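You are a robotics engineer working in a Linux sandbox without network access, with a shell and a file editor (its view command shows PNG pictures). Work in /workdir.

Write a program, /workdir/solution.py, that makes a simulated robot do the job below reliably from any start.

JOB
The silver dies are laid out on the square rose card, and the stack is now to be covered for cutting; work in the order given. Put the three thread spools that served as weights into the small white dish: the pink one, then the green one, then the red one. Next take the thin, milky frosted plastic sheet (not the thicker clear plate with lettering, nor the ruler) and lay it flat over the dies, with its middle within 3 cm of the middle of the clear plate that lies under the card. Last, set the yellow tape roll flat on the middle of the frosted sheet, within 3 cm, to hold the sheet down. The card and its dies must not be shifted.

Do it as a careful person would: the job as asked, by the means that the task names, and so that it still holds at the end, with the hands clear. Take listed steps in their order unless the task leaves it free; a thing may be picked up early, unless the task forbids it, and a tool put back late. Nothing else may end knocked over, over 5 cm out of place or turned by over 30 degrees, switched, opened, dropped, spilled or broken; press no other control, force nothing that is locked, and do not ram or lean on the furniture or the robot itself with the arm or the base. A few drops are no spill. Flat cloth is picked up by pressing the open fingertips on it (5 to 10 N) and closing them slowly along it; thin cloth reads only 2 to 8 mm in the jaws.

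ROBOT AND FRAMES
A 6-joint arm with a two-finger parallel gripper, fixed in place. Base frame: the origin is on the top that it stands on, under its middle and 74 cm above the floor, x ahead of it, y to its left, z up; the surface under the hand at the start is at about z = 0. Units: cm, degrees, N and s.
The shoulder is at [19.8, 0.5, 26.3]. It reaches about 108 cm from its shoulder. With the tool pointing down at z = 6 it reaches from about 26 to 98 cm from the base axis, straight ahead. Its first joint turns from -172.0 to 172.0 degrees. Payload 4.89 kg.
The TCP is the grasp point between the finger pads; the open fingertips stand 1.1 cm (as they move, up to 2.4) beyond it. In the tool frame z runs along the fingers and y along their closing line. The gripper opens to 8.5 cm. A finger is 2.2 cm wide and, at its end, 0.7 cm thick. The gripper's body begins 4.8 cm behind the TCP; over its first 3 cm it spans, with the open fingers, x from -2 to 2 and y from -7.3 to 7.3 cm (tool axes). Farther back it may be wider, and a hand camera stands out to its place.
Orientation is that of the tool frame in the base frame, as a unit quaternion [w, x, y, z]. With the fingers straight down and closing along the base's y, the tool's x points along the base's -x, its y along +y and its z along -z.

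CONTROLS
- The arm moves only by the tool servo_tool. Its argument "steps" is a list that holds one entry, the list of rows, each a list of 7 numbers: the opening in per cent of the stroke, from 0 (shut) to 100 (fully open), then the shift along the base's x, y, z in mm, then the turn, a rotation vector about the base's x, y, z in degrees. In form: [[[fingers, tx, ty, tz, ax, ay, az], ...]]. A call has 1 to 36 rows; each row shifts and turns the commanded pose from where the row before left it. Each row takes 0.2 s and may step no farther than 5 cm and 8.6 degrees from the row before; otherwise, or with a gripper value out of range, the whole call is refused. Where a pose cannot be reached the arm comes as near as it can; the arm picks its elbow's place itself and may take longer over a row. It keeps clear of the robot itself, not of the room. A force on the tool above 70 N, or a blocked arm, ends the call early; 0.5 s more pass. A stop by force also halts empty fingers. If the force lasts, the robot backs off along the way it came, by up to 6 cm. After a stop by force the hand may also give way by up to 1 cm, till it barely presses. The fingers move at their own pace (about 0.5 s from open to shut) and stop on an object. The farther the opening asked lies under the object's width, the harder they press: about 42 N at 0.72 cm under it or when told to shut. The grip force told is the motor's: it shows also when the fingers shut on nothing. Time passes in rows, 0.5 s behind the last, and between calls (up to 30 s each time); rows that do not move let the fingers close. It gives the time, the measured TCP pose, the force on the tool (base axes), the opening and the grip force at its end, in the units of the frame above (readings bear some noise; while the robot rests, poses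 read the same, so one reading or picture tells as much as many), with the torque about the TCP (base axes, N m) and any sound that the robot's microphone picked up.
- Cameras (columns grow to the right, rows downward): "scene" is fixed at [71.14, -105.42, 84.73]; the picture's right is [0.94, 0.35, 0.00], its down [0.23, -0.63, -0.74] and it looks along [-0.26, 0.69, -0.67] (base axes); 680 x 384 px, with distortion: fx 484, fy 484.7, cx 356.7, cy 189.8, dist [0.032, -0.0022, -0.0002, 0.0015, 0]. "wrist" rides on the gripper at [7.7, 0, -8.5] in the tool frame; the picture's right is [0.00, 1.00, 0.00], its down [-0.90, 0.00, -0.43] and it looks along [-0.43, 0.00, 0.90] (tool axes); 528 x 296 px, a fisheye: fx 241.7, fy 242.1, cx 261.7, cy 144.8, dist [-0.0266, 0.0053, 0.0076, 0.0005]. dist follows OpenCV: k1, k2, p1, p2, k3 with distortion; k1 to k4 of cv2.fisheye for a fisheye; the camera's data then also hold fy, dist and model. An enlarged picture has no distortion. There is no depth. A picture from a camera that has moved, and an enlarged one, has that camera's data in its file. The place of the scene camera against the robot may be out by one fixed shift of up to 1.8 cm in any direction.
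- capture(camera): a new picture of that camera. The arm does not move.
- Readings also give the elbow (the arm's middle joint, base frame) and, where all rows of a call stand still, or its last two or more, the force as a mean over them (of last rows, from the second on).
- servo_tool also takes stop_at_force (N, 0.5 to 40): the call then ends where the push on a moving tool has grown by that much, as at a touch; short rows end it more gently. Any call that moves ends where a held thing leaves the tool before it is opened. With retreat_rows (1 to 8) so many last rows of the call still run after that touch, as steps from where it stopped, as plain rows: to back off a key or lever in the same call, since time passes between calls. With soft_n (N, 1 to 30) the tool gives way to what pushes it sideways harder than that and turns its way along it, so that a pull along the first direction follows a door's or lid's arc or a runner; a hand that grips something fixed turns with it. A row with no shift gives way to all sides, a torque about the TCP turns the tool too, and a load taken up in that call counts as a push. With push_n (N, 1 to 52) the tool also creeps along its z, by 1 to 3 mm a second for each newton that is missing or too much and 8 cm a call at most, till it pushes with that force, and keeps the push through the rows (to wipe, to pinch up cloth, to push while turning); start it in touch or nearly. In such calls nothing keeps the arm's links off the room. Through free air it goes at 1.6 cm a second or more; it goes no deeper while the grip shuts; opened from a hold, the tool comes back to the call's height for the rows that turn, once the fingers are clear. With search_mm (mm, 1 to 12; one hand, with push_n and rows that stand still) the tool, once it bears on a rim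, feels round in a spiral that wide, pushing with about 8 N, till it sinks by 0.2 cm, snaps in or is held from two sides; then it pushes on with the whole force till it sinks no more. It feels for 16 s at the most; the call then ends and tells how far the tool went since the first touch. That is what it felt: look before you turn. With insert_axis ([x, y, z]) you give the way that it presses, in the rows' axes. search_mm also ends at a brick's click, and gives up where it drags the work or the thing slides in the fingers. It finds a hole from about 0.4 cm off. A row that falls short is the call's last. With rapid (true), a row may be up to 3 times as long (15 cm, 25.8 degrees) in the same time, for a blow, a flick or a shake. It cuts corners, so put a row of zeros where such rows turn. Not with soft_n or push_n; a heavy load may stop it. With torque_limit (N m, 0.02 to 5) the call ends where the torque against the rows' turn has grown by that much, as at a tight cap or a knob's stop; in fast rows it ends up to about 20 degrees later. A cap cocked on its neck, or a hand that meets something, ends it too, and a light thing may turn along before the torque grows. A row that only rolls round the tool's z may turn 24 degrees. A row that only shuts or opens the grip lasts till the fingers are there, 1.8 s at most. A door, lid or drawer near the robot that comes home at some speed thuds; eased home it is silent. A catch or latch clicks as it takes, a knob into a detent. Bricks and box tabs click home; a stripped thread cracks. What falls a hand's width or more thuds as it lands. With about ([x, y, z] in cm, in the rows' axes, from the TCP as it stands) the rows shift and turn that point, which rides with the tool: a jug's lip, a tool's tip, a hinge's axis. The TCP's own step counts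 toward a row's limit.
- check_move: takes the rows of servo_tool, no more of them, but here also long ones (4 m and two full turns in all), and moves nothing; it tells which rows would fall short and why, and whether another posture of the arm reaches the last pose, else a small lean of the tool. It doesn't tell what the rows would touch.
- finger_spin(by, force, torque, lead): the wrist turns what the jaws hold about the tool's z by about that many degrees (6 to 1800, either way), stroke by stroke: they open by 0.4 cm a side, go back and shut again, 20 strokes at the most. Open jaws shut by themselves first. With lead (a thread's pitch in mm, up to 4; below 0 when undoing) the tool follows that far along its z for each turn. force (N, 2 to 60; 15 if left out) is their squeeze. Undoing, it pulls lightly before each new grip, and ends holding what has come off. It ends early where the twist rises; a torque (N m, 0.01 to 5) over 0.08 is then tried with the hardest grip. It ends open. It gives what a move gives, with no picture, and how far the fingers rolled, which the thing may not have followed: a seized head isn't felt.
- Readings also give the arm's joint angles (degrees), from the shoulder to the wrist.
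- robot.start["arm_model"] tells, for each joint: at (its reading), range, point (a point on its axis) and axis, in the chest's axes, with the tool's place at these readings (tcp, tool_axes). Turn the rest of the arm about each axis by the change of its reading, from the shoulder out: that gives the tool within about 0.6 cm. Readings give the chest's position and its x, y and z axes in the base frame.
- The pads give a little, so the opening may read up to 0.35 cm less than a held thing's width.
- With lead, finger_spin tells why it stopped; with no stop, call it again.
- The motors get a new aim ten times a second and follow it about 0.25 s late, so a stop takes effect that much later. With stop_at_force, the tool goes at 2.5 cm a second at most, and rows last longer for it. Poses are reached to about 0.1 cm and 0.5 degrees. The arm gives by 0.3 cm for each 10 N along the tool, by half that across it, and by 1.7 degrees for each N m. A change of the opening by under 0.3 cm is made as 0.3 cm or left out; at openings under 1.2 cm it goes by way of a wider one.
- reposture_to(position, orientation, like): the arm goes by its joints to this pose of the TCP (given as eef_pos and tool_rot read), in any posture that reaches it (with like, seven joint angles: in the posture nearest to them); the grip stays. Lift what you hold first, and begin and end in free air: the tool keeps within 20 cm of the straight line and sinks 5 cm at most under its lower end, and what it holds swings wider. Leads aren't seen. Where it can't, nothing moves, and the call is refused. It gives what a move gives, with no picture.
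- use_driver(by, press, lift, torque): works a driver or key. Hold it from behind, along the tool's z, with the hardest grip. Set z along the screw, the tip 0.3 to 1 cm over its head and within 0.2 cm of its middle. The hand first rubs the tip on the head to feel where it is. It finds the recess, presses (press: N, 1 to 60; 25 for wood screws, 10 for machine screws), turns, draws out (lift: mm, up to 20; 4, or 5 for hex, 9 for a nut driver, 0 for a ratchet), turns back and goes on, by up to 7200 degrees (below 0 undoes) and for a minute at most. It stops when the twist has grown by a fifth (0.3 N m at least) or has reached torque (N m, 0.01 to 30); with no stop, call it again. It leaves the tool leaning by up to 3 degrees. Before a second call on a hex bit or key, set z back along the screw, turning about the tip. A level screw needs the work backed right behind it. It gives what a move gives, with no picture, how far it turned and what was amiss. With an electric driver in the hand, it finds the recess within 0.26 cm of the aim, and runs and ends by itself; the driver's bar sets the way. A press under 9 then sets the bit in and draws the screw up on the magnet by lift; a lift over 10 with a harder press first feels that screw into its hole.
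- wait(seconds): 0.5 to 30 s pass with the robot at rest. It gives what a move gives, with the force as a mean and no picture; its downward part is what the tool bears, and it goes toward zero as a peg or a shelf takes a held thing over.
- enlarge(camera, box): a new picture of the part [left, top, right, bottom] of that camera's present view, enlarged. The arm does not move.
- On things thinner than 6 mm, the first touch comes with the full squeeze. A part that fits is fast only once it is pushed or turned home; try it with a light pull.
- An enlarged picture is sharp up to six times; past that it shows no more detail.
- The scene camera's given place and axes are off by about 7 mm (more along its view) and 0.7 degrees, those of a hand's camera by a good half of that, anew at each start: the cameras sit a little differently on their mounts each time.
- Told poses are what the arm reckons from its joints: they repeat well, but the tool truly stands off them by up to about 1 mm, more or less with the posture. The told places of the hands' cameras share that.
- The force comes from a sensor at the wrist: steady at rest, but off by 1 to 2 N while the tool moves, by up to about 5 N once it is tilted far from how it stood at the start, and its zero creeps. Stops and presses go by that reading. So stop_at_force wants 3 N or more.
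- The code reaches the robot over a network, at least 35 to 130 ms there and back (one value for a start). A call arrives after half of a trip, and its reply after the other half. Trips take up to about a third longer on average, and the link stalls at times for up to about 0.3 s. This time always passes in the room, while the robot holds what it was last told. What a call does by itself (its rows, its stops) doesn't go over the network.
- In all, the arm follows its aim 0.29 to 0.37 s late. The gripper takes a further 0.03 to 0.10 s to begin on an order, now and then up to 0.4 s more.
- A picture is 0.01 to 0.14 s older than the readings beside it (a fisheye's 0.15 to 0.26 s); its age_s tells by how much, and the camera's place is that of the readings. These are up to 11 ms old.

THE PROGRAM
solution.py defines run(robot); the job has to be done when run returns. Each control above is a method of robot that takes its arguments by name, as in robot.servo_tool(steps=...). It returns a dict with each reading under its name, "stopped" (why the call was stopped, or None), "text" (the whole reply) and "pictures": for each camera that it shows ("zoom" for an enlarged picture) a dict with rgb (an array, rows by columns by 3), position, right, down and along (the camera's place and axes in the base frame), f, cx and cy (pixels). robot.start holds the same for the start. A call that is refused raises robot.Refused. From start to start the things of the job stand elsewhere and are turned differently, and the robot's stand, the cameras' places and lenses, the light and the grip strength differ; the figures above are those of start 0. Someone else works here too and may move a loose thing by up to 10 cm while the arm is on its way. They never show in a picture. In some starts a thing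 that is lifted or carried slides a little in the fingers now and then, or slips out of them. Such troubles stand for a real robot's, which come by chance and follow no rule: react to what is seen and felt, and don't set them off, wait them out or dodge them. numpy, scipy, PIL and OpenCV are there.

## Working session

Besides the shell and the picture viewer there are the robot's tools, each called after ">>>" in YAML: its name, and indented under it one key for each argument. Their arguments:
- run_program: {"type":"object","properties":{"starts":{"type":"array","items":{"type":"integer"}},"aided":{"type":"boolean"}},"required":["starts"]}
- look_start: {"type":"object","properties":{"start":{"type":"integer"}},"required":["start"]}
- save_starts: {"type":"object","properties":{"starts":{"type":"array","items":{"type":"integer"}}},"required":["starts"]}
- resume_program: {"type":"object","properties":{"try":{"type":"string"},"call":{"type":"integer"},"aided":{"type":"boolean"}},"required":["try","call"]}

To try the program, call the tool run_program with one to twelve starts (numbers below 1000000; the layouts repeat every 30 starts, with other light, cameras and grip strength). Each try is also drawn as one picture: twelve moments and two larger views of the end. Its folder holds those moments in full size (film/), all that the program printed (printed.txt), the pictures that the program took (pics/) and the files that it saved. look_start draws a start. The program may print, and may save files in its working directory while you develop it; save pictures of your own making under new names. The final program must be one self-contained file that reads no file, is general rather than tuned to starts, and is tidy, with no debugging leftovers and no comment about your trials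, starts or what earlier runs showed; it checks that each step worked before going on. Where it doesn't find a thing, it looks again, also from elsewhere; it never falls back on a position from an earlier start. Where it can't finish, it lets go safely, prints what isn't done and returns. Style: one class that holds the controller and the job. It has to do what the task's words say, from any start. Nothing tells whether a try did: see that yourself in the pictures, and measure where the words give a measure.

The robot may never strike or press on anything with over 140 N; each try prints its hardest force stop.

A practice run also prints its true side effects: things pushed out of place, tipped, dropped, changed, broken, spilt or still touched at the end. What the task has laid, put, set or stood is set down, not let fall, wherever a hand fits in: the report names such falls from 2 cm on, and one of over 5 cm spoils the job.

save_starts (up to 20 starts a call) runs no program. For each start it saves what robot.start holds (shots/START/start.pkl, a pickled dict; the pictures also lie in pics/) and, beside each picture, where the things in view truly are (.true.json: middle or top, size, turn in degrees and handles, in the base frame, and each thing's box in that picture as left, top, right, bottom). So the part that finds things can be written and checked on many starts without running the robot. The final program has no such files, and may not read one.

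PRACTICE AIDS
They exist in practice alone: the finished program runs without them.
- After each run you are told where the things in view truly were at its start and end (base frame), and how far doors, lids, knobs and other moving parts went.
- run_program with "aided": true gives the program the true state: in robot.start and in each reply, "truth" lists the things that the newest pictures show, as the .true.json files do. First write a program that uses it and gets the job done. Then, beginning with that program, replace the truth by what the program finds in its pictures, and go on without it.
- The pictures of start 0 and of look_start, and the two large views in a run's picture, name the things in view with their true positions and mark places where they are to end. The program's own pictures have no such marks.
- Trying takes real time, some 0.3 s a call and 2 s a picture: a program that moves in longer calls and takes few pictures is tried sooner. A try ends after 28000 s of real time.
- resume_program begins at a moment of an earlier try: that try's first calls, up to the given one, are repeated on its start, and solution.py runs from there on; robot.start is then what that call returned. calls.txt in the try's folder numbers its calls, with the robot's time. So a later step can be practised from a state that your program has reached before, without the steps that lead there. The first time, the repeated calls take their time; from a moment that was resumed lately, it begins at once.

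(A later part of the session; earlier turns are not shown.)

```bash
cd /workdir; ls; ls runs | tail -30; cat dev/lib.py; cat dev/e6.py
```

```text
dev
pics
runs
shots
solution.py
start0
tab.py
003_start0
004_start0
005_start0
006_start0
007_start0
008_start0
009_start0
010_start1
010_start27
010_start3
010_start4
011_start1
011_start27
011_start3
011_start4
012_start10
012_start11
012_start12
012_start13
012_start2
012_start5
012_start6
012_start7
012_start8
012_start9
import numpy as np, cv2, pickle
from scipy.spatial.transform import Rotation as Rot
from scipy.optimize import least_squares
np.set_printoptions(precision=2, suppress=True, linewidth=160)

def quat_R(q): return Rot.from_quat([q[1],q[2],q[3],q[0]]).as_matrix()
def R_quat(R):
    q=Rot.from_matrix(R).as_quat(); return [float(q[3]),float(q[0]),float(q[1]),float(q[2])]
def rv(v): return Rot.from_rotvec(np.radians(v)).as_matrix()
DOWN=np.diag([-1.,1,-1])
def down(yaw=0,tilt=0):
    # tilt>0: fingers lean towards the yaw direction
    return rv([0,0,yaw])@rv([0,-tilt,0])@DOWN
def level(yaw):
    z=np.array([np.cos(np.radians(yaw)),np.sin(np.radians(yaw)),0]); y=np.array([0,0,-1.]); return np.column_stack([np.cross(y,z),y,z])

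class Arm:
    def __init__(s,start):
        m=start['arm_model']; s.at=np.array(m['at']); s.rng=np.array(m['range'],float)
        c=np.array(start['chest position']); s.pt=np.array(m['point'])+c; s.ax=np.array(m['axis'],float)
        s.tcp=np.array(m['tcp'])+c; s.R=np.array(m['tool_axes']).T
        s.R=Rot.from_matrix(s.R).as_matrix()
    def fk(s,q,allp=False):
        R=np.eye(3); t=np.zeros(3); pts=[]
        for i in range(7):
            pts.append(R@s.pt[i]+t)
            if not s.ax[i].any(): continue
            Ri=rv(s.ax[i]/np.linalg.norm(s.ax[i])*(q[i]-s.at[i]))
            t=t+R@(s.pt[i]-Ri@s.pt[i]); R=R@Ri
        if allp: return pts
        return R@s.tcp+t,R@s.R
    def ik(s,p,R,q0):
        idx=[0,1,3,4,5,6]
        def f(x):
            q=np.zeros(7); q[idx]=x; pp,RR=s.fk(q)
            return np.r_[pp-p,30*Rot.from_matrix(RR@R.T).as_rotvec()]
        lo,hi=s.rng[idx].T
        r=least_squares(f,np.clip(np.array(q0,float)[idx],lo+1e-3,hi-1e-3),bounds=(lo,hi))
        q=np.zeros(7); q[idx]=r.x
        return q,np.linalg.norm(r.fun)

def project(pic,P):
    A=np.array([pic['right'],pic['down'],pic['along']],float)
    c=(np.asarray(P,float)-pic['position'])@A.T
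    x,y=c[...,0]/c[...,2],c[...,1]/c[...,2]
    m=pic.get('model'); d=pic.get('dist')
    if m=='fisheye':
        r=np.hypot(c[...,0],c[...,1])+1e-9; th=np.arctan2(r,c[...,2])
        td=th*(1+d[0]*th**2+d[1]*th**4+d[2]*th**6+d[3]*th**8); x,y=c[...,0]/r*td,c[...,1]/r*td
    elif d is not None:
        r2=x*x+y*y; k=1+d[0]*r2+d[1]*r2**2+d[4]*r2**3
        x,y=x*k+2*d[2]*x*y+d[3]*(r2+2*x*x),y*k+d[2]*(r2+2*y*y)+2*d[3]*x*y
    return np.stack([pic['f']*x+pic['cx'],pic.get('fy',pic['f'])*y+pic['cy']],-1)
def ortho(pic,x0,x1,y0,y1,z=0,res=0.1):
    xs=np.arange(x0,x1,res); ys=np.arange(y1,y0,-res)
    X,Y=np.meshgrid(xs,ys); uv=project(pic,np.stack([X,Y,np.full_like(X,z)],-1)).astype(np.float32)
    return cv2.remap(pic['rgb'],uv[...,0],uv[...,1],cv2.INTER_LINEAR)

class Bot:
    def __init__(s,robot):
        s.r=robot; s.last=robot.start; s.open=100 if robot.start['finger_gap']>8 else 0
        s.p=np.array(s.last['eef_pos']); s.R=quat_R(s.last['tool_rot']); s.n=0
        s.arm=Arm(robot.start) if 'arm_model' in robot.start else None
    def take(s,r,tag=''):
        s.last=r; 
        print(tag,'t',r['time_s'],'p',r['eef_pos'],'F',r['wrist_force'],'T',r['torque'],'gap',r['finger_gap'],'gf',r['grasp_force'],'q',r['joint angles'],'STOP '+str(r['stopped']) if r['stopped'] else '')
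        s.p=np.array(r['eef_pos']); s.R=quat_R(r['tool_rot']); return r
    def go(s,p=None,R=None,op=None,step=4,turn=7,tag='',**kw):
        p=s.p if p is None else np.array(p,float); R=s.R if R is None else R
        if op is not None: s.open=op
        d=p-s.p; w=np.degrees(Rot.from_matrix(R@s.R.T).as_rotvec())
        n=max(1,int(np.ceil(max(np.linalg.norm(d)/step,np.linalg.norm(w)/turn))))
        rows=[[float(s.open),*map(float,d*10/n),*map(float,w/n)] for _ in range(n)]
        while rows:
            r=s.take(s.r.servo_tool(steps=[rows[:36]],**kw),tag); rows=rows[36:]
            if r['stopped']: break
        return r
    def grip(s,op,n=3,tag='grip'):
        s.open=op; return s.take(s.r.servo_tool(steps=[[[float(op),0,0,0,0,0,0]]*n]),tag)
    def save(s,pic,name):
        pic=dict(pic); pic['tcp']=s.p.copy(); pic['R']=s.R.copy()
        pickle.dump(pic,open(name+'.pkl','wb')); return pic
    def cap(s,cam,name):
        return s.save(s.r.capture(camera=cam)['pictures'][cam],name)
    def zoom(s,cam,box,name):
        return s.save(s.r.enlarge(camera=cam,box=[int(b) for b in box])['pictures']['zoom'],name)
    def zoom_at(s,cam,P,half,name):
        pic=s.r.start['pictures']['scene'] if cam=='scene' else None
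        u,v=project(pic,P); return s.zoom(cam,[max(0,u-half),max(0,v-half*.6),min(679,u+half),min(383,v+half*.6)],name)
def truth(b,names=('spool','dish','shim','washi'),cam='scene',name=None):
    r=b.r.capture(camera=cam)
    out=[t for t in r['truth'] if any(n in t['name'] for n in names)]
    for t in out: print('   TRUE',t['name'],t.get('centre'),'yaw',t.get('yaw'),'tilt',t.get('tilt'),t.get('foot_top_z'),t.get('size'))
    return out
def init(robot,op):
    class R: pass
    r=robot.wait(seconds=.5)
    b=Bot.__new__(Bot); b.r=robot; b.open=op; b.take(r); b.arm=Arm(MODEL); return b
def repost(b,p,R,q0):
    q,e=b.arm.ik(np.array(p,float),R,q0); print('ik',q,e)
    r=b.r.reposture_to(position=[float(x) for x in p],orientation=R_quat(R),like=[float(x) for x in q]); b.take(r,'repost'); return r
def szoom(b,P,half,name):
    if not hasattr(b,'sc'): b.sc=b.r.capture(camera='scene')['pictures']['scene']
    u,v=project(b.sc,P); u=np.clip(u,half,679-half); v=np.clip(v,half*.56,383-half*.56)
    return b.zoom('scene',[u-half,v-half*.56,u+half,v+half*.56],name)
def tipz(g): return 2.4-5.7*(1-np.sqrt(1-((g/2-.55)/5.7)**2))
def path(b,poses,tag='path',**kw):
    rows=[]; p,R=b.p,b.R
    for p2,R2,op in poses:
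        rows.append([float(op),*map(float,(p2-p)*10),*map(float,np.degrees(Rot.from_matrix(R2@R.T).as_rotvec()))]); p,R=p2,R2; b.open=op
    while rows:
        r=b.take(b.r.servo_tool(steps=[rows[:36]],**kw),tag); rows=rows[36:]
        if r['stopped']: break
    return r
import time,sys
sys.stdout=open('log.txt','w',buffering=1)
class TB(Bot):
    prev={}
    def take(s,r,tag=''):
        s.last=r; s.p=np.array(r['eef_pos']); s.R=quat_R(r['tool_rot']); s.T=r.get('truth') or s.T
        print(tag,'t',r['time_s'],'p',r['eef_pos'],'F',r['wrist_force'],'gap',r['finger_gap'],'gf',r['grasp_force'],'STOP '+str(r['stopped']) if r['stopped'] else '', [l for l in r['text'].split('\n') if 'sound' in l or 'hear' in l])
        k=0
        for t in s.T:
            if 'centre' not in t or 'yaw' not in t: continue
            nm=t['name']
            if 'spool' in nm: nm+=str(k); k+=1
            v=(t['centre'],t['yaw'],t['tilt'])
            if nm in s.prev and s.prev[nm]!=v: print('      MOVED',nm,v,'rel',np.round(s.R.T@(np.array(t['centre'])-s.p),2))
            s.prev[nm]=v
        return r
    def get(s,n): return [t for t in s.T if n in t['name']]
    def pos(s,n,k=0): return np.array(s.get(n)[k].get('centre') or s.get(n)[k].get('top'))
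    def snap(s,name,box=None,cam='wrist'):
        r=s.r.enlarge(camera=cam,box=box) if box else s.r.capture(camera=cam)
        pic=dict(list(r['pictures'].values())[0]); pic['truth']=r['truth']; pic['gap']=s.last['finger_gap']; s.take({**s.last,**r},'snap '+name); return s.save(pic,name)
def feasible(b,p,R,q7=0):
    a=np.degrees(np.arctan2(p[1],p[0]-6))-8
    q,e=b.arm.ik(np.array(p,float),R,[a,60,0,50,100,90,q7]); return e<.01 and q[3]>12 and abs(q[6])<170,q
def flipped(h,t): return down(h,t)@rv([0,0,180])
def run(robot):
    b=TB(robot); b.T=robot.start['truth']; b.take(robot.start)
    Z=[150,30,374,254]
    st=b.pos('stack')
    b.go([st[0]+4,st[1],24],down(0)); b.snap('v0',Z)
    b.go([st[0],st[1]+4,20],down(60)); b.snap('v1',Z)
    b.go([st[0],st[1]-4,20],down(-120)); b.snap('v2',Z)
    for k in range(3):
        d=b.pos('dish'); rad=np.degrees(np.arctan2(d[1],d[0]-6)); h=rad+(0,30,-30)[k]
        tilt=0 if np.hypot(d[0]-6,d[1])<86 else 15
        s=b.pos('spool',k)
        b.go([s[0],s[1],12],down(-20,tilt),op=55); b.snap(f'sp{k}',[200,80,324,204])
        s=b.pos('spool',k)
        if s[2]>3.5 or b.get('spool')[k]['tilt']>20: print('odd spool'); continue
        b.go([s[0],s[1],12]); b.go([s[0],s[1],s[2]+2.2],step=2)
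        b.grip(20)
        b.go([s[0],s[1],12],step=2)
        if b.last['finger_gap']<2.3: b.snap(f'lost{k}',cam='scene'); continue
        d=b.pos('dish')
        b.go([d[0],d[1],13],down(h,tilt),step=2.5); b.snap(f'dish{k}',[162,40,362,240])
        if b.last['finger_gap']<2.3: b.snap(f'lost{k}',cam='scene'); continue
        d=b.pos('dish')
        a=np.radians(rad+(-30+60,-30-60,-30+180)[k]); u=np.array([np.cos(a),np.sin(a)]); t=d[:2]+(1.7,2.2,2.3)[k]*u
        b.go([t[0],t[1],12]); b.go([t[0],t[1],6.2],step=.5,stop_at_force=3)
        t=d[:2]+1.65*u
        b.go([t[0],t[1],5.4],step=.2,stop_at_force=3)
        b.go([t[0],t[1],4.5],step=.1,stop_at_force=3)
        b.grip(42); b.go([t[0],t[1],13],step=2)
    b.snap('dishend',[162,40,362,240])
    c=b.pos('shim')
    b.go([c[0]+2,c[1]-3,26],down(0),op=100); b.snap('sheet',Z)
    c=b.pos('shim'); yaw=b.get('shim')[0]['yaw']
    b.grip(45)
    R=level(16); g=c*[1,1,0]+[-.7,-11.1,.05]
    if abs(yaw-38)<3 and abs(c[1]+61)<.5:
        repost(b,g+[-6,-.2,14],R,[-104,70,0,40,30,25,90])
        b.go(g+[-6,-.2,0],R,step=2,stop_at_force=8)
        b.go(g,R,step=1,stop_at_force=6)
        b.grip(0)
        b.go(g+[0,0,4],R,step=1); b.go(g+[3,9,10],R,step=1.5)
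        R0=level(-23)
        repost(b,[st[0]-8,-57,12],R0,[-70,46,0,95,51,-44,90])
        sc=robot.start['pictures']['scene']; u,v=project(sc,st+[0,0,10]); u=int(np.clip(u,120,559)); v=int(np.clip(v,68,315))
        b.snap('held',[u-120,v-68,u+120,v+68],'scene'); b.snap('heldw',Z)
        if b.last['finger_gap']>0.03:
            c=b.pos('shim'); yaw=-1.
            n=np.array([np.cos(np.radians(yaw)),np.sin(np.radians(yaw)),0]); m=np.cross([0,0,1],n)
            off=c-b.p; off[2]=0; far=st+7.45*n
            def held(theta,lift):
                Q=rv(m*theta); return far+[0,0,lift]+Q@(-7.75*n-off),Q@R0
            b.go(*held(18,4),step=1.5,turn=2); b.go(*held(18,.2),step=.5,stop_at_force=5); b.go(*held(18,.2))
            along=-off@m; e_tool=R0.T@(off-7.75*n+along*m)
            def rest(theta,beta,g):
                e=far+rv(m*theta)@(-15.5*n)+along*m; R=rv(m*beta)@R0
                return e-R@(e_tool+[0,g/2,tipz(g)-tipz(0)]),R,g/8.5*100
            path(b,[rest(17,18,1.5)]*2)
            path(b,[rest(17-5*t,18+4*t,1.5+3.5*t) for t in np.linspace(0,1,11)[1:]])
            path(b,[rest(12-4*t,22+8*t,5) for t in np.linspace(0,1,9)[1:]],stop_at_force=6)
            p=b.p.copy(); b.go(p-n*4.5,step=.2); b.go(p-n*7+[0,0,14],step=2)
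        else: b.go(b.p+[0,0,8],op=100)
        repost(b,[st[0]+4,st[1],24],down(0),[-45,40,0,75,115,90,-45]); b.grip(100)
    b.go([st[0]+4,st[1],24],down(0)); b.snap('laid',Z)
    for it in range(2):
        t=b.pos('washi'); h=np.degrees(np.arctan2(t[1],t[0]-6))+10
        for tilt in range(10,65,5):
            R=flipped(h,tilt); g=np.array([t[0],t[1],.25])-R@[-1.1*.6,0,2.1]+[0,0,.44*np.sin(np.radians(tilt))]
            ok,q=feasible(b,g,R,160)
            if ok and feasible(b,g+[0,0,7],R,160)[0]: break
        print('tilt',tilt,q)
        if it==0: b.go(None,down(-120)); 
        b.go(g+[0,0,7]-R[:,2]*4,R,op=80); b.snap(f'tape{it}',Z)
        if np.linalg.norm(t-b.pos('washi'))<.3: break
    b.go(g+[0,0,4]); b.go(g,step=.5,stop_at_force=5); b.grip(45)
    b.go(g+[0,0,5],step=1.5); b.snap('tapeheld',Z)
    c=b.pos('shim')
    if np.linalg.norm(c-st)>4: c=st
    d=c-b.pos('washi'); d[2]=0
    b.go(b.p+d,step=2.5); d=c-b.pos('washi'); d[2]=0
    b.go(b.p+d+[0,0,-3]); b.go(b.p+[0,0,-2],step=.1,stop_at_force=3); b.grip(70)
    b.go(b.p+[0,0,14]); b.snap('end',Z)
```

```bash
cd /workdir/runs; for s in 8 12; do echo == $s; sed -n '/snap sheet/,$p' 012_start$s/log.txt | cut -c1-170 | grep -v '^snap' | head -75; done
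```

```text
== 8
grip t 85.5 p [19.57, -64.05, 26.03] F [-0.1, -0.3, -0.2] gap 3.8 gf 0.0  []
ik [-112.6    80.32    0.     23.54   13.85   38.59   90.  ] 1.6811087204284166e-13
repost t 89.9 p [10.93, -72.31, 14.02] F [-3.1, 0.0, 2.4] gap 3.8 gf 0.1  []
 t 97.2 p [10.85, -72.33, 0.05] F [-3.8, -1.0, 3.3] gap 3.8 gf 0.1  []
 t 100.2 p [16.91, -72.07, 0.02] F [-4.3, -0.9, 2.0] gap 3.8 gf 0.1  []
grip t 101.8 p [16.9, -72.09, 0.02] F [-4.3, -0.4, 2.6] gap 0.08 gf 32.6  []
 t 103.5 p [16.92, -72.12, 4.11] F [-3.5, -0.9, 1.5] gap 0.08 gf 33.2  []
      MOVED frosted plastic shim ([17.6, -61.0, 4.1], 38.0, 0) rel [-10.5    0.01   3.72]
 t 105.8 p [19.83, -63.08, 9.97] F [-3.4, -1.2, 1.6] gap 0.08 gf 32.6  []
      MOVED frosted plastic shim ([20.6, -51.9, 9.9], 38.0, 0) rel [-10.55   0.01   3.79]
ik [-78.18  46.69   0.   101.87  58.56 -34.83  90.  ] 3.994194005877844e-14
repost t 108.1 p [51.87, -57.04, 11.96] F [-2.5, -1.2, 1.0] gap 0.08 gf 33.3  []
      MOVED frosted plastic shim ([59.3, -48.8, 11.9], 0.0, 0) rel [-10.48   0.03   3.65]
 t 110.7 p [52.92, -56.4, 9.4] F [-1.0, -0.7, 1.3] gap 0.08 gf 32.9  []
      MOVED frosted plastic shim ([60.9, -48.6, 6.9], -5.0, 18) rel [-10.45  -0.01   4.65]
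 t 113.1 p [52.96, -56.45, 5.54] F [-0.9, -0.8, 1.4] gap 0.08 gf 32.8  []
      MOVED frosted plastic shim ([61.0, -48.7, 3.0], -5.0, 18) rel [-10.43  -0.01   4.73]
 t 114.0 p [52.92, -56.49, 5.52] F [-0.7, -0.8, 0.8] gap 0.08 gf 33.3  []
      MOVED frosted plastic shim ([60.9, -48.7, 3.0], -5.0, 18) rel [-10.44  -0.01   4.66]
path t 115.1 p [53.05, -56.41, 5.88] F [-1.3, -1.1, 1.3] gap 1.48 gf 0.6  []
      MOVED frosted plastic shim ([60.9, -48.7, 2.7], -5.0, 17) rel [-10.39   0.61   4.79]
path t 117.8 p [53.66, -56.62, 5.9] F [-0.8, -0.8, 1.1] gap 5.04 gf 0.7  []
      MOVED frosted plastic shim ([60.9, -48.6, 2.0], -5.0, 11) rel [-10.57   0.99   4.39]
path t 120.1 p [53.75, -56.56, 4.67] F [-0.6, -0.4, 1.0] gap 5.04 gf 0.0  []
      MOVED frosted plastic shim ([61.1, -48.5, 1.4], -5.0, 7) rel [-10.55  -0.79   4.22]
 t 125.5 p [49.15, -56.57, 4.71] F [0.4, -0.4, 1.2] gap 5.04 gf 0.1  []
      MOVED frosted plastic shim ([60.9, -48.5, 0.7], -6.0, 0) rel [-12.19  -2.4    8.05]
 t 127.8 p [46.77, -56.38, 18.68] F [-0.3, -0.8, 0.8] gap 5.04 gf 0.0  []
ik [-50.01  38.75   0.    67.91 106.65  89.99 -50.01] 5.1406803870589426e-14
repost t 131.3 p [63.86, -48.24, 24.03] F [0.3, 0.6, -0.5] gap 5.04 gf 0.0  []
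      MOVED leaf trio die ([65.6, -42.4, 0.6], -2.0, 0) rel [-1.63  5.84 23.44]
grip t 132.8 p [63.85, -48.24, 24.02] F [0.2, 0.6, -0.2] gap 8.52 gf 0.1  []
 t 133.9 p [63.94, -48.21, 24.0] F [0.0, 0.9, 0.2] gap 8.52 gf 0.0  []
tilt 10 [-42.2   80.58   0.    22.02 112.07  86.77 161.37]
 t 138.3 p [63.94, -48.17, 23.96] F [-0.3, 0.3, 0.4] gap 8.52 gf 0.0  []
 t 141.7 p [84.81, -51.9, 13.45] F [0.8, 0.1, 0.8] gap 6.84 gf 0.1  []
 t 142.9 p [85.58, -52.29, 6.53] F [-0.3, 0.2, -0.1] gap 6.84 gf 0.1  []
 t 145.4 p [85.64, -52.25, 2.42] F [0.3, -0.2, 0.7] gap 6.84 gf 0.0  []
grip t 146.9 p [85.64, -52.25, 2.44] F [0.0, -0.1, 1.3] gap 4.88 gf 37.9  []
 t 148.4 p [85.56, -52.14, 7.54] F [0.0, -0.3, 0.3] gap 4.88 gf 38.2  []
      MOVED washi tape roll ([85.2, -52.0, 5.8], -38.0, 0) rel [-0.67  0.01  1.65]
 t 151.9 p [61.25, -48.61, 7.56] F [0.8, 0.1, -0.2] gap 4.72 gf 32.1  []
      MOVED washi tape roll ([61.0, -48.5, 5.8], -20.0, 0) rel [-0.57 -0.    1.69]
 t 152.8 p [61.13, -48.61, 4.53] F [0.8, 0.5, 0.3] gap 4.72 gf 32.5  []
      MOVED washi tape roll ([60.8, -48.5, 2.8], -20.0, 0) rel [-0.64  0.03  1.64]
 t 156.7 p [61.14, -48.65, 3.2] F [0.5, 0.2, 0.9] gap 4.72 gf 33.2 STOP stopped in row 17: the force on the tool changed by as much as was asked; the commanded pose now l
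      MOVED frosted plastic shim ([60.9, -48.6, 0.7], -6.0, 0) rel [-0.66  0.05  2.42]
      MOVED washi tape roll ([60.8, -48.5, 1.5], -20.0, 0) rel [-0.66 -0.    1.61]
      MOVED rose and bud die ([63.9, -50.6, 0.6], -2.0, 0) rel [2.81 0.7  3.13]
grip t 158.2 p [61.14, -48.65, 3.19] F [0.5, 0.1, 0.5] gap 6.0 gf 0.1  []
      MOVED washi tape roll ([60.8, -48.5, 1.5], -21.0, 0) rel [-0.65 -0.    1.6 ]
 t 159.7 p [61.12, -48.61, 17.2] F [0.5, 0.0, -0.2] gap 6.0 gf 0.0  []
== 12
grip t 88.9 p [24.52, -64.04, 26.03] F [1.0, 0.7, -0.8] gap 3.84 gf 0.1  []
ik [-109.23   77.49    0.     29.54   17.03   35.22   90.  ] 7.499680118603067e-13
repost t 93.3 p [15.89, -72.28, 14.0] F [-1.7, 4.2, 1.0] gap 3.84 gf 0.1  []
 t 99.6 p [15.89, -72.27, 0.14] F [-1.5, 3.8, 1.0] gap 3.84 gf 0.1  []
 t 102.7 p [21.87, -72.16, 0.06] F [-1.8, 4.3, 1.5] gap 3.84 gf 0.0  []
grip t 104.4 p [21.88, -72.15, 0.06] F [-1.7, 4.1, 1.4] gap 0.08 gf 30.7  []
      MOVED frosted plastic shim ([22.6, -60.9, 0.1], 38.0, 0) rel [-10.62  -0.04   3.78]
 t 105.9 p [21.95, -72.17, 4.08] F [-1.8, 3.7, 0.2] gap 0.08 gf 30.8  []
      MOVED frosted plastic shim ([22.6, -61.0, 4.1], 39.0, 0) rel [-10.54  -0.09   3.74]
 t 108.2 p [24.96, -63.08, 10.07] F [-1.7, 4.1, 0.4] gap 0.08 gf 30.8  []
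      MOVED frosted plastic shim ([25.7, -51.9, 10.1], 38.0, 0) rel [-10.54   0.02   3.8 ]
ik [-72.92  48.57   0.    97.31  55.88 -40.08  90.  ] 9.238458022786966e-14
repost t 110.5 p [56.94, -57.02, 11.98] F [-1.8, 4.6, -3.8] gap 0.08 gf 30.9  []
      MOVED frosted plastic shim ([65.3, -49.3, 12.0], -5.0, 0) rel [-10.38   0.01   4.67]
 t 113.4 p [57.01, -55.94, 9.72] F [-1.3, 3.4, -3.2] gap 0.08 gf 30.5  []
      MOVED frosted plastic shim ([64.9, -48.2, 7.1], -5.0, 18) rel [-10.37   0.04   4.63]
 t 115.7 p [57.04, -55.91, 5.78] F [-1.3, 3.2, -2.9] gap 0.08 gf 31.1  []
      MOVED frosted plastic shim ([65.8, -48.6, 3.1], -10.0, 18) rel [-10.3   -0.05   5.6 ]
 t 116.6 p [57.04, -55.9, 5.8] F [-1.2, 3.4, -2.1] gap 0.08 gf 31.1  []
path t 117.7 p [57.12, -55.94, 6.09] F [-1.3, 3.6, -3.1] gap 1.47 gf 0.4  []
      MOVED frosted plastic shim ([65.7, -48.7, 2.8], -9.0, 17) rel [-10.23   0.52   5.65]
path t 120.5 p [57.79, -56.08, 6.32] F [-2.0, 3.5, -3.4] gap 5.0 gf 0.1  []
      MOVED frosted plastic shim ([65.7, -48.6, 2.2], -9.0, 12) rel [-10.35   0.89   5.26]
path t 122.8 p [57.93, -56.04, 5.16] F [-1.2, 2.6, -3.7] gap 5.0 gf 0.2  []
      MOVED frosted plastic shim ([65.8, -48.5, 1.6], -9.0, 8) rel [-10.29  -0.82   5.  ]
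 t 128.1 p [53.42, -56.04, 5.21] F [-0.9, 2.7, -2.7] gap 5.0 gf 0.0  []
      MOVED frosted plastic shim ([65.7, -48.7, 0.7], -8.0, 0) rel [-11.78  -2.23   9.02]
 t 130.4 p [50.91, -55.83, 19.04] F [-1.1, 3.4, -3.5] gap 5.0 gf 0.1  []
ik [-47.18  44.56   0.    57.82 102.37  89.99 -47.18] 3.6036709438957974e-14
repost t 134.0 p [68.9, -48.24, 23.95] F [0.1, 0.9, -0.2] gap 5.0 gf 0.1  []
      MOVED leaf trio die ([70.6, -42.4, 0.6], -1.0, 0) rel [-1.74  5.75 23.37]
grip t 135.5 p [68.92, -48.15, 23.93] F [-0.1, 0.7, -0.1] gap 8.53 gf 0.2  []
 t 136.4 p [68.89, -48.24, 24.03] F [0.1, 0.8, -0.6] gap 8.53 gf 0.0  []
tilt 10 [-30.12  80.85   0.    21.5  111.82  86.77 161.38]
 t 140.9 p [68.89, -48.24, 24.06] F [-0.2, 0.2, -0.7] gap 8.53 gf 0.1  []
 t 143.8 p [94.07, -34.25, 13.51] F [-0.2, 0.8, -0.6] gap 6.8 gf 0.0  []
 t 145.0 p [94.7, -34.47, 6.45] F [-0.1, 0.6, -0.1] gap 6.8 gf 0.0  []
 t 147.3 p [94.87, -34.46, 2.58] F [0.1, 0.6, -0.6] gap 6.8 gf 0.0  []
grip t 148.8 p [94.87, -34.46, 2.59] F [0.1, 1.0, -0.1] gap 4.87 gf 37.2  []
 t 150.4 p [94.75, -34.45, 7.52] F [0.0, 0.5, -0.9] gap 4.87 gf 36.5  []
      MOVED washi tape roll ([94.4, -34.4, 5.7], -178.0, 0) rel [-0.67  0.01  1.73]
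 t 153.7 p [66.04, -48.74, 7.53] F [0.0, 1.0, -1.0] gap 3.8 gf 0.1 STOP stopped in row 13: the held thing left the tool; the commanded pose is now the measured one []
      MOVED washi tape roll ([67.5, -47.9, 1.5], 173.0, 0) rel [ 0.16 -1.12  6.16]
 t 154.8 p [64.2, -49.56, 4.5] F [0.5, 0.5, 0.0] gap 3.8 gf 0.1  []
 t 156.3 p [64.25, -49.55, 4.42] F [0.9, 1.1, 0.6] gap 3.8 gf 0.1 STOP stopped in row 5: the force on the tool changed by as much as was asked; the commanded pose now lie
grip t 157.8 p [64.25, -49.55, 4.41] F [0.5, 0.9, -0.3] gap 6.01 gf 0.2  []
 t 159.3 p [64.25, -49.53, 18.36] F [0.4, 0.8, -1.2] gap 6.01 gf 0.1  []
```

```bash
cd /workdir/runs; ls 012_start12; cat 012_start12/printed.txt | tail -20; tail -5 012_start12/calls.txt; grep -l "left the tool" 01[0-2]*/log.txt; grep -h "left the tool" 01[0-2]*/log.txt | cut -c1-200; cat ../shots/0/*.true.json | head -c 100; ls ../shots/0 ../shots/0/pics
```

```text
calls.txt
dish0.pkl
dish1.pkl
dish2.pkl
dishend.pkl
end.pkl
film
film.png
held.pkl
heldw.pkl
laid.pkl
log.txt
pics
printed.txt
sheet.pkl
solution.py
sp0.pkl
sp1.pkl
sp2.pkl
tape0.pkl
tapeheld.pkl
v0.pkl
v1.pkl
v2.pkl
83 154.8 s servo_tool
84 156.3 s servo_tool
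85 157.8 s servo_tool
86 159.3 s servo_tool
87 159.4 s enlarge
012_start12/log.txt
 t 153.7 p [66.04, -48.74, 7.53] F [0.0, 1.0, -1.0] gap 3.8 gf 0.1 STOP stopped in row 13: the held thing left the tool; the commanded pose is now the measured one []
../shots/0:
pics
start.pkl

../shots/0/pics:
000_scene.json
000_scene.png
000_scene.true.json
000_wrist.json
000_wrist.png
000_wrist.true.jsoncat: '../shots/0/*.true.json': No such file or directory
```

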